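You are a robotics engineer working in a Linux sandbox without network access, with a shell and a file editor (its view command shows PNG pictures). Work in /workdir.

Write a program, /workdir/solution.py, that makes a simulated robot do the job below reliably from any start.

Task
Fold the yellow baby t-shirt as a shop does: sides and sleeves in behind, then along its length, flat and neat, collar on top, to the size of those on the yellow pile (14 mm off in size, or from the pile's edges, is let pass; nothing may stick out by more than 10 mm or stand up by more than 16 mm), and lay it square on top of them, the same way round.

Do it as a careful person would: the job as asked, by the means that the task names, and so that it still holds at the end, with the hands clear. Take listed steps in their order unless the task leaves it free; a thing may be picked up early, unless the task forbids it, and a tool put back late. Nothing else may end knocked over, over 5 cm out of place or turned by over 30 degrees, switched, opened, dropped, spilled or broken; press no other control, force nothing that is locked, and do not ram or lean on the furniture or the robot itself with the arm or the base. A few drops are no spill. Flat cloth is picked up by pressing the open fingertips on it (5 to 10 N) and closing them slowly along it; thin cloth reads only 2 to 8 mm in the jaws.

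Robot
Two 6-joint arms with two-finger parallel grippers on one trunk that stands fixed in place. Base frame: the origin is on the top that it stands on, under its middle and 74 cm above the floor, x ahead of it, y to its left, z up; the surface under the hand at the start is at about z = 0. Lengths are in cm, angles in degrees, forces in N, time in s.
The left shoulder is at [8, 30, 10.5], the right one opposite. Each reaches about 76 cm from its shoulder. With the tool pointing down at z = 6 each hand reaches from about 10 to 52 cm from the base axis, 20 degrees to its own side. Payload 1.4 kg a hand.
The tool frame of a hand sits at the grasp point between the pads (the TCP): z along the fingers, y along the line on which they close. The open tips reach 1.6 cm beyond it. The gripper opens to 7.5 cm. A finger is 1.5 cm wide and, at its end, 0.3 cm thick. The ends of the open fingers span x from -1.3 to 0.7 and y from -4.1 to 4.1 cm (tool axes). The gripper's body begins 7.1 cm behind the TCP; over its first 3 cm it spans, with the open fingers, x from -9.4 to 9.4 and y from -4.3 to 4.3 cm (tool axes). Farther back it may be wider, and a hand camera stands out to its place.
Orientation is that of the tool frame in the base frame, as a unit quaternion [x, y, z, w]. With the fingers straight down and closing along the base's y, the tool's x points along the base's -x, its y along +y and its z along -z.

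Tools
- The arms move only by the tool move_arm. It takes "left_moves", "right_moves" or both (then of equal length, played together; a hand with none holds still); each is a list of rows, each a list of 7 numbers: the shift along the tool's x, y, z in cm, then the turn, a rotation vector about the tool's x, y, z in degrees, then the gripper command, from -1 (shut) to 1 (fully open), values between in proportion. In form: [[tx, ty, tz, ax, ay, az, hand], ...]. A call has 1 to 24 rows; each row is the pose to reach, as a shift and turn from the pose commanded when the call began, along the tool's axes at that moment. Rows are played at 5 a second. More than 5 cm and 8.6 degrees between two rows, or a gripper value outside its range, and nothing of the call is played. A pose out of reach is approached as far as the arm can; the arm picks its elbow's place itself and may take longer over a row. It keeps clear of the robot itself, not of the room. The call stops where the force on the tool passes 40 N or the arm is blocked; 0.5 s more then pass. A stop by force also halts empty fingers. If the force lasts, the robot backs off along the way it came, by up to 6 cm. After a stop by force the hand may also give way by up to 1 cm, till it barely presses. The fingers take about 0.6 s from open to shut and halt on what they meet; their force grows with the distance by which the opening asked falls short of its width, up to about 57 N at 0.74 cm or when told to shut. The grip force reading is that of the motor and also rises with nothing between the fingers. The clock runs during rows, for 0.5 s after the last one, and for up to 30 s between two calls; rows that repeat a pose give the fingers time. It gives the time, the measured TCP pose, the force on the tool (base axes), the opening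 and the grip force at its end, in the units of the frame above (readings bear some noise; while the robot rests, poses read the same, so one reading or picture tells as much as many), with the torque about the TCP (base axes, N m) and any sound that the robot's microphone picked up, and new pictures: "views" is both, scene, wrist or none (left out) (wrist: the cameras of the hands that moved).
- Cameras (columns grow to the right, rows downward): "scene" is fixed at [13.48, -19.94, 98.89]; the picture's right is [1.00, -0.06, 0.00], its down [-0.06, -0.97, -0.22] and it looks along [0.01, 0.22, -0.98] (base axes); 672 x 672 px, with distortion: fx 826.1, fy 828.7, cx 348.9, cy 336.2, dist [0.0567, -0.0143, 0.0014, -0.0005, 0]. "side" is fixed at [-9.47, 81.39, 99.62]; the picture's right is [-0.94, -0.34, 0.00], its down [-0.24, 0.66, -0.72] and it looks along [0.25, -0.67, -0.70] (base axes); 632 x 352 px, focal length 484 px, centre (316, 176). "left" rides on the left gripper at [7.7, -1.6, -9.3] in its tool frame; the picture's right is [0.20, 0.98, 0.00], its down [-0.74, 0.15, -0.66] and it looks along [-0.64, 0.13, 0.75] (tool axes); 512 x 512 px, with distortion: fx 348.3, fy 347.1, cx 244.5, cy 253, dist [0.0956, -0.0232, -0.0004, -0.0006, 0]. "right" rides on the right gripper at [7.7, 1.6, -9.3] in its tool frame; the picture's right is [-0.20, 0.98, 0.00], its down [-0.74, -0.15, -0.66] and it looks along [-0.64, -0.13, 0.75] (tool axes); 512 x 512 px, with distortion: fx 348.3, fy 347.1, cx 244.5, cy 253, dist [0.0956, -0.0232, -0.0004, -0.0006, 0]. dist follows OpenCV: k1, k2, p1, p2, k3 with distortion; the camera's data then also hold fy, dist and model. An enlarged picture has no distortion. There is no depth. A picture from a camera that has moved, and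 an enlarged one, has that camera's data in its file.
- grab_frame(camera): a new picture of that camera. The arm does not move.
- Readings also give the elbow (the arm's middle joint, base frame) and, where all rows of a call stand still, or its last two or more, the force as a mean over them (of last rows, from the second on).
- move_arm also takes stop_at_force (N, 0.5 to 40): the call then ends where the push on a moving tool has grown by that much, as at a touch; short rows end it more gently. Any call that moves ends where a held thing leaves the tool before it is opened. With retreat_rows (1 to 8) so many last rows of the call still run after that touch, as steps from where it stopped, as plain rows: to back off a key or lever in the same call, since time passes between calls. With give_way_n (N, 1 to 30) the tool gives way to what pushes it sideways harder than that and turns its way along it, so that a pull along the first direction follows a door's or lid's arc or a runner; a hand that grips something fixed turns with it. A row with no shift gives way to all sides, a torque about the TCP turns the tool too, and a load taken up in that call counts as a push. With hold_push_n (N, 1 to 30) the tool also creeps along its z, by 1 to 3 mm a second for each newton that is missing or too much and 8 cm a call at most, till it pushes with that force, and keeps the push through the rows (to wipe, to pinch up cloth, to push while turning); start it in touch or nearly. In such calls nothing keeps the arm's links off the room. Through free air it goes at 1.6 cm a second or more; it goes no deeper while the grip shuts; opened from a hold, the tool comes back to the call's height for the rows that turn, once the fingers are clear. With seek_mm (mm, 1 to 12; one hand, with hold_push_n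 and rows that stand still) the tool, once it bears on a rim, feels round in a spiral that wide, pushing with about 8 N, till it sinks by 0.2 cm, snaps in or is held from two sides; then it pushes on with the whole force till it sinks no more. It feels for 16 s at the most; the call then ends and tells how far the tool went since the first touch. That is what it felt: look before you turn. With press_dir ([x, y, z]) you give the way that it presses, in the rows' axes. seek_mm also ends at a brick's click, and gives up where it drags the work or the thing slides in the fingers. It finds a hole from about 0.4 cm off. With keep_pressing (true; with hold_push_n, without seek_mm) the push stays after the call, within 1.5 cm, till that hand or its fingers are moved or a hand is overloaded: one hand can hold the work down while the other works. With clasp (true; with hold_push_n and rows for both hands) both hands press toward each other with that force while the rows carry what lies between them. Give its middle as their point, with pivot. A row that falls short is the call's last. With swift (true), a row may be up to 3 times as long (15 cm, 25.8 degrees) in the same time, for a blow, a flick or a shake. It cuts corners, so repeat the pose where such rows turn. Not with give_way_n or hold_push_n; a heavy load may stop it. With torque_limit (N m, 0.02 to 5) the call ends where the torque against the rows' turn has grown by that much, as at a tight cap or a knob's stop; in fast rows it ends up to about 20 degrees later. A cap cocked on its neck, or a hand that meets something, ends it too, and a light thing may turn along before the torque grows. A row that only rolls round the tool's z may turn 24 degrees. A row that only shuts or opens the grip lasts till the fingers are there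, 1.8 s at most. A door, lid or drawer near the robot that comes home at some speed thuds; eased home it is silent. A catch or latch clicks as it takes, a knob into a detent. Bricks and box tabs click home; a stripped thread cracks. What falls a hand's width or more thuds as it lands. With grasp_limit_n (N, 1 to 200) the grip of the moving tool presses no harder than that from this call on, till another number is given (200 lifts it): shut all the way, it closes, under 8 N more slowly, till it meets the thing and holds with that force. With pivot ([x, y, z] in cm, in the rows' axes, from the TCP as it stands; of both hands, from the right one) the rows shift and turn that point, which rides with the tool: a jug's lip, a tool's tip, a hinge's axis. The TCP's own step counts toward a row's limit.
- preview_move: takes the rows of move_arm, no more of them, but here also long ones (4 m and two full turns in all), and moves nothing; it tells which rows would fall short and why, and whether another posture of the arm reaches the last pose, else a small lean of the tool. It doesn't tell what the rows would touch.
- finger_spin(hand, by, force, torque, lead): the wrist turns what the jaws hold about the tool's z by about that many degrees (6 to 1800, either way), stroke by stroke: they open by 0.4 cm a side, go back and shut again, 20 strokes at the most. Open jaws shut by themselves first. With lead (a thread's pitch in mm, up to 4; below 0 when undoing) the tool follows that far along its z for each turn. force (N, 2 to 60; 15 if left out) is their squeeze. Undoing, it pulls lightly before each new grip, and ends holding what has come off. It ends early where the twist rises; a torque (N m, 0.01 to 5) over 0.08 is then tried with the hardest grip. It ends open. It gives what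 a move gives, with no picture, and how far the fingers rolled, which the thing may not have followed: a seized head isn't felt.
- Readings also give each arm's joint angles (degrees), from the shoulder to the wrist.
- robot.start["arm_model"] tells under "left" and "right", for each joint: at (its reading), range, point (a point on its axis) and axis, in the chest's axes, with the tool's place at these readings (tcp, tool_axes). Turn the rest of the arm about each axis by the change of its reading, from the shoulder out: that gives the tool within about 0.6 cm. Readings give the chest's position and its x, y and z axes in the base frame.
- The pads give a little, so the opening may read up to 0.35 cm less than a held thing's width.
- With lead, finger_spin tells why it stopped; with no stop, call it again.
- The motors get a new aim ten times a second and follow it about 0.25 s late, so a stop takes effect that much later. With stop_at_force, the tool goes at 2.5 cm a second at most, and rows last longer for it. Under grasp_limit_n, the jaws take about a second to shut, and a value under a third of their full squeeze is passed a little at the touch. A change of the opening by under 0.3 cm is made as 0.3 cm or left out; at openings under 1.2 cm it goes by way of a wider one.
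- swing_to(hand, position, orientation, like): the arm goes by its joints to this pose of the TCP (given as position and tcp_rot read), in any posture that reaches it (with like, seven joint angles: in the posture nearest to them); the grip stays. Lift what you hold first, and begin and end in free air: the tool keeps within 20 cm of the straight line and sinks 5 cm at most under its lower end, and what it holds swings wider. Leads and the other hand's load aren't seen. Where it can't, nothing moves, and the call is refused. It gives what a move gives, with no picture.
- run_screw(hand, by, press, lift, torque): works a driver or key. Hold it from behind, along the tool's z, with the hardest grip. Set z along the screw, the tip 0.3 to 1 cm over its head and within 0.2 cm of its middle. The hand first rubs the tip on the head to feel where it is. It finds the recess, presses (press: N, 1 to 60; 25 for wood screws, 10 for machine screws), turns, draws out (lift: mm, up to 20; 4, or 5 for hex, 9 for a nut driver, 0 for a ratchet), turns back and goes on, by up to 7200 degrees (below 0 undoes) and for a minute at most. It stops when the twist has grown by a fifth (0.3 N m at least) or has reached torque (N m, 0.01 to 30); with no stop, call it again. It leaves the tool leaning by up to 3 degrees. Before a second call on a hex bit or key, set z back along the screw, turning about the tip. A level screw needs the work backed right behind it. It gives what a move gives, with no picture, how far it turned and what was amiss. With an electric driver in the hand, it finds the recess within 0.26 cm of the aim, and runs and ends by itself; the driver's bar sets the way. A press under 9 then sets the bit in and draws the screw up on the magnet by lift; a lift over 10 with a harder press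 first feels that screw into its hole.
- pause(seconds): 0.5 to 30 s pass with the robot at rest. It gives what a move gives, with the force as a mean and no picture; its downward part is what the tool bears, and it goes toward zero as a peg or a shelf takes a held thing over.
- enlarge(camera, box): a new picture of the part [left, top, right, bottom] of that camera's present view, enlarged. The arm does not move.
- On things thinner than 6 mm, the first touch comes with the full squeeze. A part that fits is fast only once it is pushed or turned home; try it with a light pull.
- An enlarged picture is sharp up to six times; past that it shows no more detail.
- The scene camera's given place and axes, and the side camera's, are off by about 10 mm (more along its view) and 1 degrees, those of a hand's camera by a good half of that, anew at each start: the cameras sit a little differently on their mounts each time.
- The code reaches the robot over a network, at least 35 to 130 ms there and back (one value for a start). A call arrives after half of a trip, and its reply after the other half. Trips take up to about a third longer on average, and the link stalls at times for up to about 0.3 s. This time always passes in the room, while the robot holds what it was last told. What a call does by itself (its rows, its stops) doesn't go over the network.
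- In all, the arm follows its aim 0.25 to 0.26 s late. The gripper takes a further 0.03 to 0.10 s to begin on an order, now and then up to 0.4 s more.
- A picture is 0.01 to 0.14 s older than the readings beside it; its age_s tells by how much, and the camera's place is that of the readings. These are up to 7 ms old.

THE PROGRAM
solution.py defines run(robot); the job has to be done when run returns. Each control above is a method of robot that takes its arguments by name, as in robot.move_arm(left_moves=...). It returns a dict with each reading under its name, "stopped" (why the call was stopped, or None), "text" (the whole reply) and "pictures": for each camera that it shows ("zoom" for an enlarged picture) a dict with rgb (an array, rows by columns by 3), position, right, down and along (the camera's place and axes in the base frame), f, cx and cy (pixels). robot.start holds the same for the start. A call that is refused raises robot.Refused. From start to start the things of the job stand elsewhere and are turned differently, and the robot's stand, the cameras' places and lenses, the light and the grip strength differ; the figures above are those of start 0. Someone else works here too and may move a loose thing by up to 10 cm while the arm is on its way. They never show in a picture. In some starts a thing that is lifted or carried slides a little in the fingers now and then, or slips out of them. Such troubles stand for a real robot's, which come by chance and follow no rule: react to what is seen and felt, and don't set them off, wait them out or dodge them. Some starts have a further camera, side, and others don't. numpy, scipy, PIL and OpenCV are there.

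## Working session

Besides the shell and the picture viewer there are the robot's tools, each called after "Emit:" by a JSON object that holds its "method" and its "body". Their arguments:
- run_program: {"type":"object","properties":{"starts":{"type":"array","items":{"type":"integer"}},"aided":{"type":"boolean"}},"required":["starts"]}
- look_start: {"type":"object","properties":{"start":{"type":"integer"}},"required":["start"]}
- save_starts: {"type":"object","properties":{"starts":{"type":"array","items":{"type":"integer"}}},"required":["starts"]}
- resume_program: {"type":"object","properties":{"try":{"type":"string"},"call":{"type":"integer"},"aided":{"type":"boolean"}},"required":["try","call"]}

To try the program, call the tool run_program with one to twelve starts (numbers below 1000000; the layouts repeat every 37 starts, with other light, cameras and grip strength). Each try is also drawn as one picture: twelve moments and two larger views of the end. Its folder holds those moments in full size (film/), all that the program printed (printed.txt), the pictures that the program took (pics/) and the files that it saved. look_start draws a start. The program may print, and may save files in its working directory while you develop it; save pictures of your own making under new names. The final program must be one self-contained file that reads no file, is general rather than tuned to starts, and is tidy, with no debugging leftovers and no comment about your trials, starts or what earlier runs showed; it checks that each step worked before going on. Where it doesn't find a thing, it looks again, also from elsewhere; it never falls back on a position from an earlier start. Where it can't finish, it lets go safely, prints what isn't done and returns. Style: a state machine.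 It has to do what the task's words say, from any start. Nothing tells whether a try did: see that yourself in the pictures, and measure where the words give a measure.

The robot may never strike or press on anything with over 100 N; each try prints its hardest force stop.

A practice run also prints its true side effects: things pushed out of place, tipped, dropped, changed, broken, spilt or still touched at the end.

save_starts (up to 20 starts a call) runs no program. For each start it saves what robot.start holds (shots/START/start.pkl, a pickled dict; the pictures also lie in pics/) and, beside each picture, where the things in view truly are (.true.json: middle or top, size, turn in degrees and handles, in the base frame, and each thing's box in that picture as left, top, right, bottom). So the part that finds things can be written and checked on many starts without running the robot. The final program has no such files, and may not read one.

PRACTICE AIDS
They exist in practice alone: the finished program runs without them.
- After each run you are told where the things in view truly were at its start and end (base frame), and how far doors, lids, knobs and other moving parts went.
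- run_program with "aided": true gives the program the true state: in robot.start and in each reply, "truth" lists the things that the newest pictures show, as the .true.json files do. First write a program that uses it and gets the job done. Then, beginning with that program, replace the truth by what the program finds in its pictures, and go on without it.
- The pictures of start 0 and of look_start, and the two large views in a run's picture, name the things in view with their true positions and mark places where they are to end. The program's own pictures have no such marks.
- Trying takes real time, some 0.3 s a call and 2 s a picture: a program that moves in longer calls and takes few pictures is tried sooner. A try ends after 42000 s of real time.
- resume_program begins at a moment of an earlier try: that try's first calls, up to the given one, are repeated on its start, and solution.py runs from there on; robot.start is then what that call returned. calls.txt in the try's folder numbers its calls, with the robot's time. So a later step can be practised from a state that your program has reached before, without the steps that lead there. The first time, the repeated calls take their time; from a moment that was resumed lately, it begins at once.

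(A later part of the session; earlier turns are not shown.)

```bash
cd /workdir && cat src/motion.py
```

```text
import copy
import re
from collections import Counter

import cv2
import numpy as np
from scipy import ndimage, optimize
from scipy.spatial.transform import Rotation

HANDS = ("left", "right")
SIDE = {"left": 1, "right": -1}
OTHER = {"left": "right", "right": "left"}
PILE_HALF, PILE_HEIGHT = np.array([8.15, 8.9]), 6


class Trouble(Exception):
    """A step did not go as it should."""


# ---------------------------------------------------------------- geometry

def heading(degrees):
    angle = np.radians(degrees)
    return np.stack([np.cos(angle), np.sin(angle)], -1)


def bearing(vector):
    vector = np.asarray(vector)
    return np.degrees(np.arctan2(vector[..., 1], vector[..., 0]))


def wrap(degrees, period=360):
    return (degrees + period / 2) % period - period / 2


def unit(vector):
    return np.asarray(vector) / max(np.linalg.norm(vector), 1e-9)


def at(point, height):
    return np.array([point[0], point[1], height], float)


def distance(a, b):
    return float(np.linalg.norm(np.subtract(a, b)))


class Frame:
    """Coordinates on the table: across to the left, and along toward the collar."""

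    def __init__(self, origin, angle):
        self.origin, self.angle = np.array(origin, float), float(angle)
        self.up, self.left = heading(angle), heading(angle + 90)

    def point(self, across, along):
        return self.origin + np.multiply.outer(across, self.left) + np.multiply.outer(along, self.up)

    def local(self, points):
        return (np.asarray(points) - self.origin) @ np.array([self.left, self.up]).T

    def shifted(self, across, along, turn=0):
        return Frame(self.point(across, along), self.angle + turn)

    def side(self, hand):
        """The sign of across on this hand's side."""
        return SIDE[hand] * np.sign(self.left[1])


# ---------------------------------------------------------------- arms

DOWN = Rotation.from_quat([0, 1, 0, 0])
TIP = np.array([0, 0, 1.6])
# Balls (x, y, z, radius) round the left hand, from its fingertips, in tool axes.
HAND_BALLS = np.array([[-.5, 3, -4.6, 2.5], [-.5, -3, -4.6, 2.5], [-7, 3.5, -9, 2.5], [-7, -3.5, -9, 2.5],
                       [-2.5, 0, -10, 4], [8.7, -1.8, -12.4, 1.6], [-4.6, 0, -17, 4.2]])
RADII = np.r_[HAND_BALLS[:, 3], 4, 5.2, 3.8, 3.8, 7, 4.5, 4.5, 5]
# Capsules (end, end, radius) round the left half of the robot's fixed parts.
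BODY = (((.8, 0, 0), (-.3, 0, 5.7), 5.4), ((-.3, 0, 5.7), (-9, 0, 39), 3.2),
        ((6, 30, 0), (6, 30, 11.8), 6.5), ((5.5, 23.6, 3.5), (5.5, 36.4, 3.5), 5.4))
FARTHEST_X = 55.5


def tool_rotation(turns):
    """Tool orientations from rows of (yaw, lean of the fingers along x, along y)."""
    yaw, along_x, along_y = np.radians(np.atleast_2d(turns)).T
    zero = 0 * yaw
    return (Rotation.from_rotvec(np.c_[along_y, -along_x, zero])
            * Rotation.from_rotvec(np.c_[zero, zero, yaw]) * DOWN)


def tool_turns(rotation):
    """The inverse of tool_rotation."""
    fingers = rotation.apply([0, 0, 1])
    lean = np.degrees(np.arccos(np.clip(-fingers[2], -1, 1))) * unit(fingers[:2])
    upright = (tool_rotation([0, *lean])[0] * DOWN.inv()).inv() * rotation
    return np.r_[bearing(-upright.apply([1, 0, 0])), lean]


def turn_between(nodes, others):
    """The angle that the tool would turn through from each node to the other, at its fastest rate."""
    shares = np.linspace(0, 1, 5)[:, None, None]
    rotations = [tool_rotation(turns[:, 3:]) for turns in nodes + shares * (others - nodes)]
    return 4 * np.degrees(np.max([(a.inv() * b).magnitude() for a, b in zip(rotations, rotations[1:])], 0))


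def body_gap(balls):
    centres = balls[..., :9, :].copy()
    centres[..., 1] = np.abs(centres[..., 1])
    gap = np.inf
    for start, end, radius in BODY:
        axis = np.subtract(end, start)
        share = np.clip((centres - start) @ axis / (axis @ axis), 0, 1)
        apart = np.linalg.norm(centres - start - share[..., None] * axis, axis=-1)
        gap = np.minimum(gap, (apart - radius - RADII[:9]).min((-1, -2)))
    return gap


def rear_gap(balls):
    """Clearance of forearm, elbow and upper arm from the unseen space behind the arms' outer sides."""
    x, y, z = np.moveaxis(balls[..., 9:, :], -1, 0)
    beyond = np.stack([.92 * (x - 3) + .4 * z, 44 - np.abs(y), z - 28])
    return (np.linalg.norm(np.maximum(beyond, 0), axis=0) + np.minimum(beyond.max(0), 0) - RADII[9:]).min(-1)


def arm_gap(balls, others):
    squares = (balls ** 2).sum(-1)[..., None] + (others ** 2).sum(-1)[:, None] - 2 * balls @ others.transpose(0, 2, 1)
    return (np.sqrt(np.maximum(squares, 0)) - RADII[:, None] - RADII).min((-1, -2, -3))


class Arm:
    """Closed-form kinematics of one arm, whose joints may stand at offsets from their readings."""

    def __init__(self, model, chest):
        joints = [0, 1, 3, 4, 5, 6]
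        self.point, self.axis = (np.array(model["point"]) + chest)[joints], np.array(model["axis"])[joints]
        self.range, self.at = np.array(model["range"])[joints], np.array(model["at"])[joints]
        axes, point, axis = np.array(model["tool_axes"]).T, self.point, self.axis
        self.tip, self.rotation = np.array(model["tcp"]) + chest + axes @ TIP, Rotation.from_matrix(axes)
        wrist = point[5] + axis[5] * ((point[4] - point[5]) @ axis[5])
        self.base, self.wrist = point[0][:2], axes.T @ (wrist - self.tip) * [1, 0, 1]
        chain = np.array([[distance(p[:2], self.base), p[2]] for p in (*point[1:4], wrist)])
        self.shoulder, self.links = chain[0], np.linalg.norm(np.diff(chain, axis=0), axis=1)
        self.sign = np.round([axis[0][2], 1, 1, 1, axis[4][0], axis[5][2]])
        self.zero, self.offsets, self.shift = np.zeros(6), np.zeros(6), np.zeros(3)
        self.zero = self.at - self.solve(self.tip, axes[None])[0][0]

    def with_errors(self, errors):
        """This arm with six joint offsets, and with its fingertips off by the other three errors at the first pose."""
        arm = copy.copy(self)
        arm.offsets = errors[:6]
        arm.shift = self.tip + errors[6:] - arm.forward(self.at[None])[0][0]
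        return arm

    def forward(self, angles):
        """The fingertips and the tool's orientation at rows of joint readings."""
        tip, rotation = self.tip, self.rotation
        for point, axis, change in zip(self.point[::-1], self.axis[::-1], (angles + self.offsets - self.at).T[::-1]):
            turn = Rotation.from_rotvec(np.outer(change, axis), degrees=True)
            tip, rotation = point + turn.apply(tip - point), turn * rotation
        return tip + self.shift, rotation

    def radial(self, point):
        return bearing(np.asarray(point)[..., :2] - self.base)

    def solve(self, tip, axes):
        """Joint readings, their least margin to a limit, and the balls round the arm."""
        upper, fore, last = self.links
        wrist = tip - self.shift + axes @ self.wrist
        reach = np.linalg.norm(wrist[:, :2] - self.base, axis=1)
        out = (wrist[:, :2] - self.base) / reach[:, None]
        fingers = axes[:, :, 2]
        sideways = fingers[:, 1] * out[:, 0] - fingers[:, 0] * out[:, 1]
        pitch = np.arctan2(fingers[:, 2], (fingers[:, :2] * out).sum(1))
        pitch -= 2 * np.pi * (pitch > np.pi / 2)
        knuckle = np.c_[reach - last * np.cos(pitch), wrist[:, 2] - last * np.sin(pitch)]
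        span = knuckle - self.shoulder
        cosine = ((span ** 2).sum(1) - upper ** 2 - fore ** 2) / (2 * upper * fore)
        bend = np.arccos(np.clip(cosine, -1, 1))
        rise = np.arctan2(span[:, 1], span[:, 0]) + np.arctan2(fore * np.sin(bend), upper + fore * np.cos(bend))
        normal = np.c_[-np.sin(pitch)[:, None] * out, np.cos(pitch)]
        roll = np.arctan2(-(axes[:, :, 1] * normal).sum(1), -(axes[:, :, 0] * normal).sum(1))
        angles = np.degrees(np.c_[np.arctan2(out[:, 1], out[:, 0]), -rise, bend, rise - bend - pitch,
                                  np.arcsin(np.clip(sideways, -1, 1)), roll]) * self.sign + self.zero - self.offsets
        margin = np.minimum(angles - self.range[:, 0], self.range[:, 1] - angles).min(1)
        margin = np.minimum.reduce([margin, 300 * (.995 - np.abs(cosine)), 4 * (reach - 5)])
        elbow = self.shoulder + upper * np.c_[np.cos(rise), np.sin(rise)]
        shoulder, elbow, knuckle = (np.c_[self.base + p[:, :1] * out, p[:, 1]]
                                    for p in (0 * elbow + self.shoulder, elbow, knuckle))
        hand = tip[..., None, :] + (axes @ (HAND_BALLS[:, :3] * [1, np.sign(self.base[1]), 1]).T).transpose(0, 2, 1)
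        links = [wrist + 6 * normal, knuckle, .7 * knuckle + .3 * elbow, .4 * knuckle + .6 * elbow, elbow,
                 .7 * elbow + .3 * shoulder, .45 * elbow + .55 * shoulder, .2 * elbow + .8 * shoulder]
        return angles, margin, np.concatenate([hand, np.stack(links, 1)], 1)


# ---------------------------------------------------------------- planning and moving

# Weights on straying from the wished yaw, lean along the jaws' line and lean across it, and on swapping the fingers.
FREE, LOOSE, HOLD, STEADY = (0, .1, .1, 0), (.1, .1, .1, 0), (1, .4, .4, 0), (1, 1, 1, 0)
EXACT, AIMED, TOUCH = (3, 6, 6, 0), (20, 40, 40, 500), (4, 80, 4, 0)
LEVEL, SQUARE = (150, 200, 400, 0), (150, 200, 3, 0)
YAW_STEPS, LEAN_STEPS = np.arange(-180, 180, 15.), np.arange(-40, 41, 8.)
STRAYS = np.stack(np.meshgrid(YAW_STEPS, LEAN_STEPS, LEAN_STEPS, indexing="ij"), -1)


class Stop:
    """A place on a hand's path: fingertips, the line the jaws close on, and the fingers' lean."""

    def __init__(self, tip, jaws=None, firm=FREE, lean=(0, 0), speed=22):
        self.tip, self.lean = np.array(tip, float), np.array(lean, float)
        self.jaws, self.firm, self.speed = jaws, firm, speed

    def shifted(self, by):
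        return Stop(self.tip + by, self.jaws, self.firm, self.lean, self.speed)


class Plan:
    """Nodes (tip, yaw, lean) for each hand; marks are the nodes of the stops."""

    def __init__(self, nodes, speeds, marks, cost, clash):
        self.nodes, self.speeds, self.marks, self.cost, self.clash = nodes, speeds, marks, cost, clash
        self.done = 0

    @property
    def feasible(self):
        return self.clash < .8


class Motion:
    """Plans hand orientations that keep the arms clear, and plays the paths."""

    def __init__(self, robot):
        self.robot, self.reading = robot, robot.start
        chest = np.array(robot.start["chest position"])
        self.model = {h: Arm(robot.start["arm_model"][h], chest) for h in HANDS}
        self.arm = dict(self.model)
        self.aim = {h: self.measured(h) for h in HANDS}
        self.grip = {h: self.opening(h) for h in HANDS}
        self.pile, self.pile_top, self.farthest, self.astray = None, PILE_HEIGHT, FARTHEST_X, set()

    def opening(self, hand):
        return self.reading[hand + "_opening"]

    def read_pose(self, hand):
        rotation = Rotation.from_quat([self.reading[hand + "_tcp_rot"]])
        return np.array(self.reading[hand + "_position"]) + rotation.apply(TIP), rotation

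    def joints(self, hand):
        tip, rotation = self.read_pose(hand)
        return self.model[hand].solve(tip, rotation.as_matrix())[0]

    def true_node(self, hand, joints):
        tip, rotation = self.arm[hand].forward(joints)
        return np.r_[tip[0], tool_turns(rotation[0])]

    def measured(self, hand):
        return self.true_node(hand, self.joints(hand))

    def tip(self, hand):
        return self.measured(hand)[:3]

    def commands(self, hand, nodes):
        """The TCP places and orientations to ask for, so that the hand truly gets to these nodes."""
        joints = self.arm[hand].solve(nodes[:, :3], tool_rotation(nodes[:, 3:]).as_matrix())[0]
        tips, rotations = self.model[hand].forward(joints)
        return tips - rotations.apply(TIP), rotations

    def correct(self, hand, errors):
        """From now on, allow for these errors of an arm."""
        aim = self.aim[hand]
        joints = self.arm[hand].solve(aim[:3], tool_rotation(aim[3:]).as_matrix())[0]
        self.arm[hand] = self.model[hand].with_errors(errors)
        self.aim[hand] = self.true_node(hand, joints)

    def postures(self, hand, tip, axes):
        """The joints' margin, and the balls round the arm both as it truly stands and as the robot reads it."""
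        joints, margin, balls = self.arm[hand].solve(tip, axes)
        tip, rotation = self.model[hand].forward(joints)
        return margin, np.stack([balls, self.model[hand].solve(tip, rotation.as_matrix())[2]], 1)

    def balls(self, hand, node):
        return self.postures(hand, node[:3], tool_rotation(node[3:]).as_matrix())[1][0]

    def plan(self, paths):
        """paths gives equally many stops for each hand that moves."""
        steps, marks = [], []
        for i in range(len(next(iter(paths.values())))):
            count = 1
            for hand, path in paths.items():
                way = distance(path[i].tip, path[i - 1].tip if i else self.aim[hand][:3])
                free = FREE in (path[i].firm, path[max(i - 1, 0)].firm)
                turn = 0 if free else abs(wrap(path[i].jaws - path[max(i - 1, 0)].jaws))
                count = max(count, int(np.ceil(max(way / 5, turn / 40))), 4 * (free and (i == 0 or way > 8)))
            steps.append(count)
            marks.append(sum(steps))
        wishes = {h: self.wishes(h, path, marks) for h, path in paths.items()}
        options = {h: [self.options(h, *node) for node in zip(*wishes[h])] for h in paths}
        balls = {h: [self.balls(h, self.aim[h])] * marks[-1] if h not in paths else None for h in HANDS}
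        best = None
        for first in paths:
            nodes, costs, trial = {}, {}, dict(balls)
            for hand in (first, OTHER[first], first) if len(paths) == 2 else (first,):
                nodes[hand], trial[hand], costs[hand] = self.search(
                    hand, wishes[hand][0], options[hand], trial[OTHER[hand]])
            cost, clash = sum(c[0] for c in costs.values()), max(c[1] for c in costs.values())
            if best is None or cost < best.cost:
                speeds = np.repeat([stop.speed for stop in paths[first]], steps)
                best = Plan(nodes, speeds, marks, cost, clash)
            if clash <= 0:
                break
        return best

    def wishes(self, hand, path, marks):
        """The wished node, and its weights, at each step of the path; free moves bow round the arm's foot."""
        arm, start, steps = self.arm[hand], self.aim[hand], np.arange(1, marks[-1] + 1)
        stops = np.array([np.r_[start[:3], start[4:]]] + [
            np.r_[s.tip, s.lean + (s.firm[1] <= 1) * np.clip(2 * (s.tip[2] - 13), 0, 50) * heading(arm.radial(s.tip))]
            for s in path])
        nodes = np.array([np.interp(steps, [0] + marks, column) for column in stops.T]).T
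        places, yaws, before = [0], [start[3]], None
        for stop, mark in zip(path, marks):
            if stop.jaws is not None or mark == marks[-1]:
                yaw = arm.radial(stop.tip) if stop.jaws is None else stop.jaws + 90
                held = before is not None and FREE not in (before.firm, stop.firm)
                places.append(mark)
                yaws.append(yaws[-1] + (wrap(stop.jaws - before.jaws) if held else
                                      wrap(yaw - yaws[-1], 360 if stop.firm[3] else 180)))
                before = stop
        firm = np.array([FREE] + [stop.firm for stop in path])
        ahead = np.searchsorted(marks, steps) + 1
        weights = np.where(np.isin(steps, marks)[:, None], firm[ahead], np.minimum(firm[ahead], firm[ahead - 1]))
        reach = np.interp(steps, [0] + marks, np.linalg.norm(stops[:, :2] - arm.base, axis=1))
        turn = np.interp(steps, [0] + marks, arm.radial(stops))
        free = weights[:, 0] == 0
        nodes[free, :2] = (arm.base + reach[:, None] * heading(turn))[free]
        return np.insert(nodes, 3, np.interp(steps, places, yaws), axis=1), weights

    def options(self, hand, node, weights):
        """Cost, clearance and balls of every orientation near the wished one, and how fast the yaw may stray."""
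        strays = STRAYS.reshape(-1, 3)
        usable = np.flatnonzero(np.abs(wrap(strays[:, 0], 180)) <= (45 if weights[0] else 90))
        margin, balls = self.postures(hand, node[:3], tool_rotation(node[3:] + strays[usable]).as_matrix())
        keep = margin >= min(-3, np.sort(margin)[-30])
        usable, strays, margin, balls = usable[keep], strays[usable[keep]], margin[keep], balls[keep]
        under = balls[:, 0, 2:12, 2] - RADII[2:12]
        if self.pile is not None:
            beyond = np.abs(self.pile.local(balls[:, 0, 2:12, :2])) - PILE_HALF
            beside = np.linalg.norm(np.maximum(beyond, 0), axis=-1) - RADII[2:12] - 2
            under = np.minimum(under, np.maximum(beside, under - self.pile_top - 1.5))
        gap = np.minimum.reduce([body_gap(balls), rear_gap(balls[:, 0]), under.min(1) + .5, (margin - 5) / 2,
                                 self.farthest - (balls[:, 0, :, 0] + RADII).max(1) + 1.5])
        along = (strays[:, 1:] * heading(node[3] + strays[:, 0] + 90)).sum(1)
        across = (strays[:, 1:] ** 2).sum(1) - along ** 2
        cost = (weights[0] * (wrap(strays[:, 0], 180) / 20) ** 2 + (weights[1] * along ** 2 + weights[2] * across) / 400
                + weights[3] * (np.abs(strays[:, 0]) > 90) + .1 * (wrap(node[3] + strays[:, 0] - self.arm[hand].radial(node)) / 90) ** 2)
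        return usable, cost, gap, balls, 60 if weights[0] < 1 else 15

    def search(self, hand, wishes, options, others):
        """The cheapest smooth chain of orientations, by dynamic programming."""
        yaw_change = np.abs(wrap(YAW_STEPS[:, None] - YAW_STEPS))
        lean_cost = ((LEAN_STEPS[:, None] - LEAN_STEPS) / 16) ** 2
        changes = [((yaw_change / 45) ** 2 + 1e4 * (yaw_change > option[4]), lean_cost, lean_cost) for option in options]
        total = np.full(STRAYS.shape[:3], 1e6)
        total[tuple(np.array(total.shape) // 2)] = 0
        tables, gaps = [], []
        for k, (usable, cost, gap, balls, _) in enumerate(options):
            if others is not None:
                gap = np.minimum(gap, arm_gap(balls, others[k]) - .5)
            for axis, change in enumerate(changes[k]):
                total = np.moveaxis((np.moveaxis(total, axis, -1)[..., None] + change).min(-2), -1, axis)
            own = np.full(total.size, 1e5)
            own[usable] = cost + 4 * np.maximum(0, 1.5 - gap) ** 2
            total = total + own.reshape(total.shape)
            tables.append(total)
            gaps.append(gap)
        nodes, balls, clash, onward = [], [], -np.inf, 0
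        for k in reversed(range(len(options))):
            best = np.argmin(tables[k] + onward)
            i, j, m = np.unravel_index(best, total.shape)
            onward = changes[k][0][i][:, None, None] + lean_cost[j][:, None] + lean_cost[m]
            option = min(np.searchsorted(options[k][0], best), len(gaps[k]) - 1)
            nodes.insert(0, wishes[k] + np.r_[0, 0, 0, STRAYS[i, j, m]])
            balls.insert(0, options[k][3][option])
            clash = max(clash, -gaps[k][option] if options[k][0][option] == best else 99)
        nodes = np.array([self.aim[hand]] + nodes)
        nodes[:, 3] = np.degrees(np.unwrap(np.radians(nodes[:, 3])))
        between = np.linspace(nodes[:-1], nodes[1:], 5, axis=1).reshape(-1, 6)
        joints = self.arm[hand].solve(between[:, :3], tool_rotation(between[:, 3:]).as_matrix())[0]
        unwinds = np.abs(np.diff(joints, axis=0)).max() > 140
        return nodes, balls, (total.min() + 1e3 * unwinds, 99 if unwinds else clash)

    def play(self, plan, upto=-1, **options):
        """Go on along a plan up to one of its stops."""
        if not plan.feasible:
            raise Trouble("no clear path for the arms")
        first, last = plan.done, plan.marks[upto]
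        nodes = {h: np.vstack([self.aim[h], n[first + 1:last + 1]]) for h, n in plan.nodes.items()}
        for n in nodes.values():
            n[0, 3] = n[1, 3] + wrap(n[0, 3] - n[1, 3])
        rows = np.full(last - first, 1e-3)
        for n in nodes.values():
            shifts = np.linalg.norm(np.diff(n[:, :3], axis=0), axis=1)
            rows = np.maximum.reduce([rows, shifts * 5 / plan.speeds[first:last], turn_between(n[:-1], n[1:]) / 7.5])
        clock = np.r_[0, np.cumsum(rows)]
        ends = clock[[0] + [m - first for m in plan.marks if first < m <= last]]
        times = np.concatenate([np.linspace(a, b, int(np.ceil(b - a)) + 1)[1:] for a, b in zip(ends, ends[1:])])
        plan.done = last
        self.send({h: np.array([np.interp(times, clock, c) for c in n.T]).T for h, n in nodes.items()}, **options)

    def go(self, paths, **options):
        self.play(self.plan(paths), **options)

    def shift(self, shifts, rows=1, **options):
        """A short straight move with the orientation kept."""
        self.send({h: self.aim[h] + np.linspace(0, np.r_[by, 0, 0, 0], rows + 1)[1:] for h, by in shifts.items()},
                  **options)

    def send(self, nodes, opening=None, over=1, views="none", **options):
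        """Play nodes as rows; the jaws go to the opening over the first rows."""
        detours = 0
        while count := len(next(iter(nodes.values()))):
            moves, grips = {}, {}
            for hand, n in nodes.items():
                places, rotations = self.commands(hand, np.vstack([self.aim[hand], n[:24]]))
                back = rotations[0].inv()
                grips[hand] = np.interp(np.arange(1, len(places)), [0, over],
                                        [self.grip[hand], self.grip[hand] if opening is None else opening])
                moves[hand + "_moves"] = np.c_[back.apply(places[1:] - places[0]),
                                               (back * rotations[1:]).as_rotvec(degrees=True),
                                               np.clip(grips[hand] / 3.75 - 1, -1, 1)].tolist()
            try:
                self.reading = self.robot.move_arm(**moves, **options, views=views if count <= 24 else "none")
            except self.robot.Refused as refusal:
                raise Trouble(f"move refused: {refusal}")
            short = re.search(r"out of reach[^\n]*?row (\d+)[^\n]*?short by ([\d.]+)", self.reading["text"])
            row = int(short.group(1)) if short else min(count, 24)
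            for hand, n in nodes.items():
                self.aim[hand], self.grip[hand] = n[row - 1].copy(), grips[hand][row - 1]
                if self.reading["stopped"] or f"{hand} hand out of reach" in self.reading["text"]:
                    kept = 3 * (not self.reading["stopped"] and float(short.group(2)) < .8)
                    self.aim[hand][kept:] = self.measured(hand)[kept:]
                    self.astray.add(hand)
            if self.reading["stopped"]:
                raise Trouble(self.reading["stopped"])
            if not short:
                nodes = {h: n[24:] for h, n in nodes.items()}
                continue
            detours += 1
            if row >= count and all(distance(self.aim[h][:3], n[-1, :3]) < 1.5 for h, n in nodes.items()):
                return
            if detours > 3:
                raise Trouble("a pose is out of reach")
            nodes = self.rejoined({h: n[min(row + 1, count - 1):] for h, n in nodes.items()})

    def settle(self):
        """After a move was cut short, command the intended pose anew, since rows count from the last command."""
        while self.astray:
            hand = self.astray.pop()
            places, rotations = self.commands(hand, self.aim[hand][None])
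            try:
                self.reading = self.robot.swing_to(
                    hand=hand, position=places[0].tolist(), orientation=rotations[0].as_quat().tolist(),
                    like=list(self.reading[hand + "_joint angles"]))
            except self.robot.Refused:
                self.aim[hand] = self.measured(hand)

    def rejoined(self, nodes):
        """Nodes with rows put before them that lead there from the present pose."""
        steps = {}
        for hand, n in nodes.items():
            self.aim[hand][3] = n[0, 3] + wrap(self.aim[hand][3] - n[0, 3])
            steps[hand] = n[0] - self.aim[hand]
        rows = 1 + int(max(max(np.linalg.norm(s[:3]) / 3, np.linalg.norm(s[3:]) / 5) for s in steps.values()))
        return {h: np.vstack([np.linspace(self.aim[h], n[0], rows + 1)[1:], n[1:]]) for h, n in nodes.items()}
```

```bash
cd /workdir && cat src/hands.py; sed -n 275,315p src/job.py
```

```text
from vision import *

# ---------------------------------------------------------------- handling cloth

EMPTY = .1
HOVER = 2.2
WIDE = 7.5
SCOOP_LEAN, PUSH_LEAN, FLIP_SKEW = 34, 44, 17
CAMERA, SIGHT = np.array([7.7, -1.6, -9.3]), np.array([-.46, .09, .88])
PARK, CLEAR = np.array([15, 50, 14]), np.array([38, 14, 22])
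SHOWING_PLACES = np.array([[38, 13, 11], [34, -3, 11], [19, 6, 11]])
# Circles (x, y, radius) round the feet of the camera's pole and of the arms.
FEET = np.array([[0, 0, 6.5], [6, 30, 7.5], [6, -30, 7.5], [8, 21.5, 2.5], [8, -21.5, 2.5], [8, 38.5, 2.5], [8, -38.5, 2.5]])
DIAMOND = np.array([[1, 0, 0], [0, 1, 0], [-1, 0, 0], [0, -1, 0]])


class Grip:
    """Where a hand takes the cloth: a point on its edge, the way into it, how deep, and the fingers' lean that way."""

    firm, floor, creep, least = TOUCH, -.8, .4, EMPTY

    def __init__(self, point, inward, bite=2, opening=4, lean=0):
        self.point, self.inward, self.opening = np.array(point), np.array(inward), opening
        self.jaws, self.lean = bearing(inward), self.inward * lean
        self.sweep = at(self.inward * opening / 4, 0)
        self.held = self.point + self.inward * bite
        self.shut = self.held - self.sweep[:2]

    def approach(self, hover=HOVER):
        """Stops high above the cloth, twice just over it for a look and a correction, and pressing on it."""
        over = Stop(at(self.shut, hover), self.jaws, self.firm, self.lean, 14)
        return [Stop(at(self.shut, 8), self.jaws), over, over,
                Stop(at(self.shut, self.floor), self.jaws, self.firm, self.lean, 6)]


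class Scoop(Grip):
    """A leaning grip whose lower finger slides in under a thick edge while the upper one comes straight down."""

    firm, floor, creep = LEVEL, -.4, 0

    def __init__(self, point, inward, depth, lean, least):
        cosine, sine = heading(lean)
        opening = (depth + 1.2) / cosine
        super().__init__(point, inward, depth, opening, lean)
        self.sweep, self.shut = at(self.inward * cosine, -sine) * opening / 2, self.held
        self.least = least


def arc(start, end, jaws, rise, rest, swing=0, tilt=0, lean=0, roll=0):
    """Stops that carry a held edge over in a bow."""
    middle, way, radius = (start + end) / 2, unit(end - start), distance(start, end) / 2
    return [Stop(at(middle - way * radius * np.cos(np.pi * share) + swing * np.sin(np.pi * share),
                    .4 + (rest - .4) * share + rise * radius * np.sin(np.pi * share)),
                 jaws + roll * share, STEADY, lean - way * tilt * share, speed=14) for share in (.2, .4, .6, .8, 1)]


def leaving(stop, way):
    """Two stops that lead opened fingers off the cloth."""
    return [Stop(stop.tip + at(way, .3 * np.linalg.norm(way)), stop.jaws, STEADY, stop.lean, speed=10),
            Stop(stop.tip + at(1.7 * way, 6), stop.jaws, HOLD, .7 * stop.lean)]


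def side_scoops(shape, frame, along, depth, lean, skew, least=EMPTY):
    """Scoops on both side edges, their fingers turned by skew away from the collar."""
    sides = {h: frame.side(h) * frame.left for h in HANDS}
    return {h: Scoop(shape.edge(frame.point(0, along), side), heading(skew) @ [-side, -frame.up], depth, lean, least)
            for h, side in sides.items()}


def tipped(frame, across, along, height, raised, slope, speed):
    """A stop for a hand holding a side of face-down cloth whose collar end is raised about the frame's across line.

    The fingers point into the cloth at a slope out of its plane, so the cloth bends at the jaws but is not twisted.
    """
    lengthwise, face = (heading(raised - turn) @ [at(frame.up, 0), [0, 0, 1]] for turn in (0, 90))
    inward = heading(FLIP_SKEW) @ [at(-np.sign(across) * frame.left, 0), -lengthwise]
    fingers, width = heading(slope) @ [inward, face], np.cross(face, inward)
    yaw, *lean = tool_turns(Rotation.from_matrix(np.c_[width, np.cross(fingers, width), fingers]))
    return Stop(at(frame.point(across, along), height), yaw - 90, EXACT, lean, speed)


def pushed(frame, side, push):
    """The frames that a pile goes through when it is pushed toward one side: so far, aslant, and in two bends."""
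    length, slant, *bends = push
    turns = np.repeat(bends, 4) * length / 8
    angles = frame.angle + np.cumsum(turns)
    places = frame.origin + np.cumsum(heading(angles - turns / 2 + side + slant), 0) * length / 8
    return [frame] + [Frame(*pose) for pose in zip(places, angles)]


def first_pushes(start, goal):
    """The best ways to begin pushing a pile to a goal, clear of the robot's feet: (side, slant, frames).

    The wrists cannot lean toward the robot, so the pile gets nearer to it only by slanted pushes.
    """
    def misses(pushes, sides):
        frame, terms = start, []
        for side, push in zip(sides, pushes.reshape(-1, 4)):
            frames = pushed(frame, side, push)
            feet = np.linalg.norm(np.maximum(np.abs([f.local(FEET[:, :2]) for f in frames]) - PILE_HALF, 0), axis=-1)
            hand = np.array([f.origin - 17 * heading(f.angle + side) for f in frames])
            room = np.linalg.norm(hand[:, None] - FEET[:, :2], axis=-1) - FEET[:, 2] - 5
            terms += [np.maximum(FEET[:, 2] + 1 - feet, 0).ravel(), np.minimum(room, 0).ravel() * min(push[0], 3) / 6,
                      push / [40, 60, 4, 4]]
            frame = frames[-1]
        return np.concatenate([frame.origin - goal.origin, [wrap(frame.angle - goal.angle) / 7], *terms])

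    usable, routes = [side for side in (0, 90, 180, 270) if heading(start.angle + side)[0] > -.7], []
    for sides in [(a,) for a in usable] + [(a, b) for a in usable for b in usable if abs(a - b) != 180]:
        lengths = [(goal.origin - start.origin) @ heading(start.angle + side) / sides.count(side) for side in sides]
        slant = np.clip(3 * start.origin[0] - 39, 10, 24)
        most = np.array([36, slant, 1.4, 1.4, 36, 24, 1.4, 1.4])[:4 * len(sides)]
        fit = optimize.least_squares(misses, np.c_[np.clip(lengths, 2, 30), np.zeros((len(sides), 3))].ravel(),
                                     args=(sides,), max_nfev=20, x_scale=most, bounds=(-most * (most < 36), most))
        if fit.x[0] > 1 and fit.cost < (misses(0 * fit.x, sides) ** 2).sum() / 2 - 1:
            routes.append((fit.cost + 2 * len(sides) - .02 * fit.x[0], sides[0], fit.x[1], pushed(start, sides[0], fit.x[:4])))
    routes.sort(key=lambda route: route[0])
    return [route[1:] for route in routes if route[0] < routes[0][0] + 3]


class Hands(Motion):
    """Looking, pinching and pressing."""

    def __init__(self, robot):
        super().__init__(robot)
        self.calibration = Calibration(robot.start["pictures"]["scene"])
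        self.mount = {h: np.zeros(3) for h in HANDS}

    def park(self):
        """Both arms out to their sides, clear of the scene camera's view."""
        places = {h: PARK * [1, SIDE[h], 1] for h in HANDS}
        paths = {h: [Stop(at(self.aim[h], max(self.aim[h][2], 13)), self.aim[h][3] + 90, LOOSE, self.aim[h][4:] / 2),
                     Stop(places[h])] for h in HANDS if distance(self.aim[h][:3], places[h]) > 2}
        if paths:
            self.go(paths)
        self.settle()

    def scene(self):
        view = self.calibration.view(self.robot.grab_frame(camera="scene")["pictures"]["scene"])
        for hand in HANDS:
            view.blank_balls(self.balls(hand, self.aim[hand])[0, 6:], RADII[6:] + .5)
        return view

    def calibrate(self, hand):
        """Show the shut fingertips to the scene camera in several postures, to learn the errors of the arm."""
        self.park()
        empty, joints, pixels = self.scene(), [], []
        for i, place in enumerate(SHOWING_PLACES * [1, SIDE[hand], 1]):
            for turn in (-1) ** i * np.array([-70, -15, 15, 70]):
                way = self.arm[hand].radial(place) + turn
                self.go({hand: [Stop(place, way + 180 * (turn > 0), AIMED, 55 * heading(way))]}, opening=0)
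                tip, fingers = self.tip(hand), at(heading(way), -.7)
                pixel = sighted_tip(self.scene(), empty, tip, fingers) if empty.sees(tip + 4 * DIAMOND) else None
                if pixel is not None:
                    joints.append(self.joints(hand)[0])
                    pixels.append(pixel)
        errors, agreeing = arm_errors(self.model[hand], empty, np.array(joints), pixels) if pixels else (None, 0)
        if agreeing < 10: self.log("NOTE cal", hand[0], agreeing, len(pixels))
        if agreeing < 5:
            raise Trouble(f"the {hand} fingertips are not seen")
        self.correct(hand, errors)

    def wrist(self, hand):
        """The view of a hand's camera after the last move, set right by the fingertips in it."""
        view = View(self.reading.get("pictures", {}).get(hand) or self.robot.grab_frame(camera=hand)["pictures"][hand])
        (tip, rotation), (true_tip, true_rotation) = self.read_pose(hand), self.arm[hand].forward(self.joints(hand))
        error = mount_error(view, tip[0] - rotation[0].apply(TIP), rotation[0], self.opening(hand))
        if error is not None:
            self.mount[hand] = error
        view = view.moved(np.r_[self.mount[hand] @ view.axes, 0, 0, 0])
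        return view.moved(np.r_[true_tip[0] - tip[0], (true_rotation * rotation.inv())[0].as_rotvec(degrees=True)], tip[0])

    def overlook(self, point):
        """The view of the nearer hand's camera from straight above a point, as high as the arm can hold it."""
        hand = "left" if point[1] > 5 else "right"
        point = point + max(25 - distance(point, self.arm[hand].base), 0) * unit(point - self.arm[hand].base)
        camera, sight = CAMERA * [1, SIDE[hand], 1] - TIP, SIGHT * [1, SIDE[hand], 1]
        level = Rotation.align_vectors([[0, 0, -1]], [sight])[0]
        rotations = Rotation.from_euler("z", np.arange(0, 360, 10)[:, None], degrees=True) * level
        for height in range(35, 24, -1):
            tips = at(point, height) - rotations.apply(camera)
            margin, balls = self.postures(hand, tips, rotations.as_matrix())
            room = np.minimum.reduce([margin / 3, body_gap(balls), rear_gap(balls[:, 0]) + 2,
                                      self.farthest - (balls[:, 0, :, 0] + RADII).max(1) + 2])
            if room.max() > 2.5:
                break
        best = np.argmax(room)
        yaw, *lean = tool_turns(rotations[best])
        self.go({hand: [Stop(tips[best], yaw - 90, AIMED, lean)]}, opening=WIDE, views="wrist")
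        return self.wrist(hand)

    def offset(self, hand, shape):
        """How far the cloth near a hovering hand lies from where the scene picture had it."""
        view, tip = self.wrist(hand).blank(self.pile, PILE_HALF + 1.5, PILE_HEIGHT + .5), self.tip(hand)
        doubt = 2 if shape.map.view.sees(tip + DIAMOND * 4) else 3
        _, shift, fit = register(view, tip, shape, 8, doubt)
        self.log('REG', hand, shift.round(1), round(fit, 2))
        return -shift if fit > .8 and np.linalg.norm(shift) < doubt else np.zeros(2)

    def confirm(self, shape):
        """Make sure that the cloth still lies where it was seen."""
        now = Map([self.scene()], shape.map.height)
        probes = shape.outline[shape.seen], shape.outward[shape.seen]
        inside, outside = (look_up(now.labels, probes[0] + depth * probes[1]) for depth in (-1.5, 1.5))
        before = look_up(shape.map.labels, probes[0] + 1.5 * probes[1])
        if np.mean((inside == TABLE) | ((outside == CLOTH) & (before == TABLE))) > .12:
            raise Trouble("the shirt has been moved")

    def plan_grips(self, paths, grips, pressing):
        """Plan with the hands where their jaws will shut, then set them back by the sweep until they press."""
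        plan = self.plan(paths)
        for hand, grip in grips.items():
            plan.nodes[hand][1:plan.marks[pressing] + 1, :3] -= grip.sweep
        return plan

    def take(self, paths, grips, shape, thin=True):
        """Pinch at the paths' fourth stop and return the rest; thin cloth is first checked with the wrist cameras."""
        self.play(self.plan_grips(paths, grips, 3), 1, opening=max(g.opening for g in grips.values()),
                  views="wrist" if thin else "none")
        self.confirm(shape)
        shifts = {h: at(self.offset(h, shape) + self.aim[h][:2] - self.tip(h)[:2], 0) if thin else 0 for h in grips}
        plan = self.plan_grips({h: [stop.shifted(shifts[h]) for stop in paths[h][2:]] for h in grips}, grips, 1)
        self.play(plan, 1)
        self.pinch(grips)
        return plan

    def fold_over(self, hand, edge, target, inward, shape, swing=0):
        """Pinch an edge of flat cloth and lay it over on a target."""
        grip, way = Grip(edge, inward), unit(target - edge)
        path = grip.approach() + arc(edge + .8 * way, target - .8 * way, grip.jaws, 1.1, 1, swing, 15)
        self.let_go(self.take({hand: path + leaving(path[-1], way)}, {hand: grip}, shape))

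    def touch(self, hands, lag=.8):
        """Lower the hands until the table holds each back by about this much."""
        for _ in range(3):
            missing = {h: lag - (self.tip(h)[2] - self.aim[h][2]) for h in hands}
            deeper = {h: (0, 0, -gap) for h, gap in missing.items() if gap > .35}
            if deeper:
                self.shift(deeper, rows=2)

    def pinch(self, grips):
        """Close pressing fingers along the cloth; where they hold too little, try again."""
        scooping = any(isinstance(g, Scoop) for g in grips.values())
        rows = 5 if scooping else 2
        for attempt in range(2 if scooping else 3):
            if attempt:
                self.shift({h: (0, 0, 0) for h in grips}, opening=max(g.opening for g in grips.values()))
                self.shift({h: at(g.creep * g.inward, 3) - g.sweep for h, g in grips.items()}, rows=2)
                self.shift({h: at(g.creep * g.inward, -3.1) for h, g in grips.items()}, rows=3)
            self.touch(grips)
            if scooping:
                self.send({h: np.r_[self.aim[h][:2], self.tip(h)[2] + .2, self.aim[h][3:]]
                           + np.linspace(0, np.r_[g.sweep[:2], .1, 0, 0, 0], 4) for h, g in grips.items()})
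            self.shift({h: g.sweep * ([0, 0, 1] if scooping else 1) for h, g in grips.items()},
                       rows=rows, opening=0, over=rows)
            grips = {h: g for h, g in grips.items() if self.opening(h) < g.least}
            if not grips:
                return
        raise Trouble("the fingers do not get hold of the cloth")

    def let_go(self, plan, opening=2):
        """Carry on to the last stop but two, open the fingers there, and lead them away."""
        self.play(plan, -3)
        self.shift({h: (0, 0, 0) for h in plan.nodes}, opening=opening)
        self.play(plan)

    def drag(self, way, height, turn=0):
        """Press open fingertips on something and draw it along, with the hand and jaws' line that suit best."""
        lengths = np.r_[0, np.cumsum(np.linalg.norm(np.diff(way, axis=0), axis=1))]
        plans, start, shares = [], way[0], lengths / max(lengths[-1], 1e-6)
        for hand in (h for h in HANDS if distance(self.arm[h].base, start) < 55):
            for jaws in self.arm[hand].radial(np.mean(way, 0)) - turn / 2 + np.array([90, 45, 0, -45]):
                plans.append(self.plan({hand: [
                    Stop(at(start, height + 8), jaws), Stop(at(start, height + 4), jaws, TOUCH, speed=14),
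                    *(Stop(at(point, height), jaws + turn * share, TOUCH, speed=8) for point, share in zip(way, shares)),
                    Stop(at(way[-1], height + 8), jaws + turn, HOLD)]}))
        if not plans:
            raise Trouble("something lies out of reach")
        self.play(min(plans, key=lambda plan: plan.cost), opening=WIDE)

    def push(self, side, slant, frames):
        """Push a pile through some frames by its lowest shirt, with two fingertips; returns the frame reached."""
        behind = PILE_HALF[1 - side // 90 % 2] + .9
        aside = np.clip(-behind * np.tan(np.radians(slant)), -3.5, 3.5)

        def stop(i, back, height, firm, speed):
            way = Frame(frames[i].origin, frames[i].angle + side)
            return Stop(at(way.point(aside, -behind - back), height), way.angle + 90, firm, PUSH_LEAN * way.up, speed)

        for last in range(len(frames) - 1, 1, -3):
            path = [stop(0, 5, 15, FREE, 22), stop(0, 4.5, 7, SQUARE, 22), stop(0, 3.5, 1, SQUARE, 12),
                    *(stop(i, -1.5, 1, SQUARE, 7) for i in range(last + 1)),
                    stop(last, 3.5, 1.6, SQUARE, 10), stop(last, 5, 8, EXACT, 22), stop(last, 5, 14, HOLD, 22)]
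            plan = min((self.plan({h: path}) for h in HANDS), key=lambda plan: plan.cost)
            if plan.clash < 0 and plan.cost < 90:
                self.play(plan, opening=WIDE)
                return frames[last]
        return None

    def pressing(self, frame, spots, floor):
        """A plan for one hand that comes down at each of some places in a frame."""
        hand = min(HANDS, key=lambda h: abs(distance(self.arm[h].base, frame.point(*np.mean(spots, 0))) - 30))
        path = [Stop(at(frame.point(*spots[0]), floor + 8), frame.angle + 90)]
        for spot in spots:
            path += [Stop(at(frame.point(*spot), floor + height), frame.angle + 90, TOUCH, speed=speed)
                     for height, speed in ((4.5, 22), (0, 10), (-.05, 3), (4.5, 22))]
        return self.plan({hand: path})

    def pat(self, frame, spots, floor, opening):
        """Press cloth flat with two fingertips."""
        self.play(self.pressing(frame, spots, floor), opening=opening)

    def stretch(self, frame, spots, floor):
        """Draw slack out of cloth by spreading two pressing fingertips on it."""
        plan = self.pressing(frame, spots, floor)
        for i in range(len(spots)):
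            self.play(plan, 4 * i + 2, opening=4.2)
            self.shift({h: (0, 0, 0) for h in plan.nodes}, rows=2, opening=WIDE, over=2)
            self.play(plan, 4 * i + 4)

    def holding(self):
        return [h for h in HANDS if self.grip[h] < .5 and self.opening(h) > EMPTY]

    def set_down(self, place):
        """Lower any cloth that hangs from the fingers onto the table, let go, and lift the hands off it."""
        if aloft := [h for h in self.holding() if self.aim[h][2] > 4]:
            ends = {h: np.clip(place, (20, -10), (34, 10)) + (0, 10 * SIDE[h] * (len(aloft) - 1)) for h in aloft}
            paths = {h: [Stop(at(end + (4, 0), 20)), Stop(at(end, 3), speed=12)] for h, end in ends.items()}
            self.go({h: paths.get(h, [Stop(PARK * [1, SIDE[h], 1])] * 2) for h in HANDS})
        self.shift({h: (0, 0, 0) for h in HANDS}, rows=2, opening=2.5)
        if low := [h for h in HANDS if self.aim[h][2] < 12]:
            self.shift({h: np.r_[-2.5 * np.sin(np.radians(self.aim[h][4:])), 1] for h in low}, rows=2)
            self.shift({h: (0, 0, 4) for h in low}, rows=2)
            paths[hand] = grip.approach() + [
                Stop(at(grip.held, 5), grip.jaws, HOLD),
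                Stop(at((grip.held + aloft[0].tip[:2]) / 2, 15), (grip.jaws + jaws[hand]) / 2, LOOSE)] + aloft
        return paths, grips, jaws

    def spread(self):
        """Lift the shirt by its cuffs and lay it out face up, hem away from the robot; turn it first if need be.

        Where the corners taken last were not the cuffs, another one is tried, and gently.
        """
        shape, doubtful = self.shape, self.doubtful
        front = shape.print_frame() or Frame(shape.centre, 180)
        pairs = shape.fresh_pairs() if doubtful else [shape.both_cuffs(front, 1.5 if self.just_spread else 4)[::-1]]
        askew = [wrap(90 - bearing(left[1] - right[1])) for left, right in pairs]
        self.doubtful = self.just_spread = False
        for pair, turn in zip(pairs, askew):
            paths, grips, jaws = self.hanging(pair)
            plan = self.plan(paths) if abs(turn) < (70 if doubtful else 35) else None
            if plan and plan.clash < -.3 and plan.cost < 100:
                break
        else:
            self.drag([shape.centre, np.array([27, self.place.origin[1]])], 0, 1.15 * np.clip(askew[0], -113, 113))
            return self.look_over
        self.just_spread, self.layings, self.strokes = True, 0, 0
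        plan = self.take(paths, grips, shape)
        try:
            self.play(plan, 4, **({"stop_at_force": 22} if doubtful else {}))
        except Trouble:
            if len(self.holding()) < 2:
                raise
            half = np.clip(distance(self.tip("left"), self.tip("right")) / 2 - 1, 9, 18.2)
            self.log("NOTE taut", round(half, 1))
            plan = self.plan({h: self.hang(h, half, jaws[h]) for h in HANDS})
        self.let_go(plan, 2.5)
        return self.look_over

    def turn_over(self):
        """Lift the shirt by its hem and lay it face down, drawing it toward the robot."""
        shape, body, grips, paths = self.shape, self.frame, {}, {}
        self.just_spread, self.layings, self.strokes = False, self.layings + 1, 0
        hem = np.array([shape.edge(body.point(across, 6), -body.up) for across in np.arange(-13, 13.1, .2)])
```

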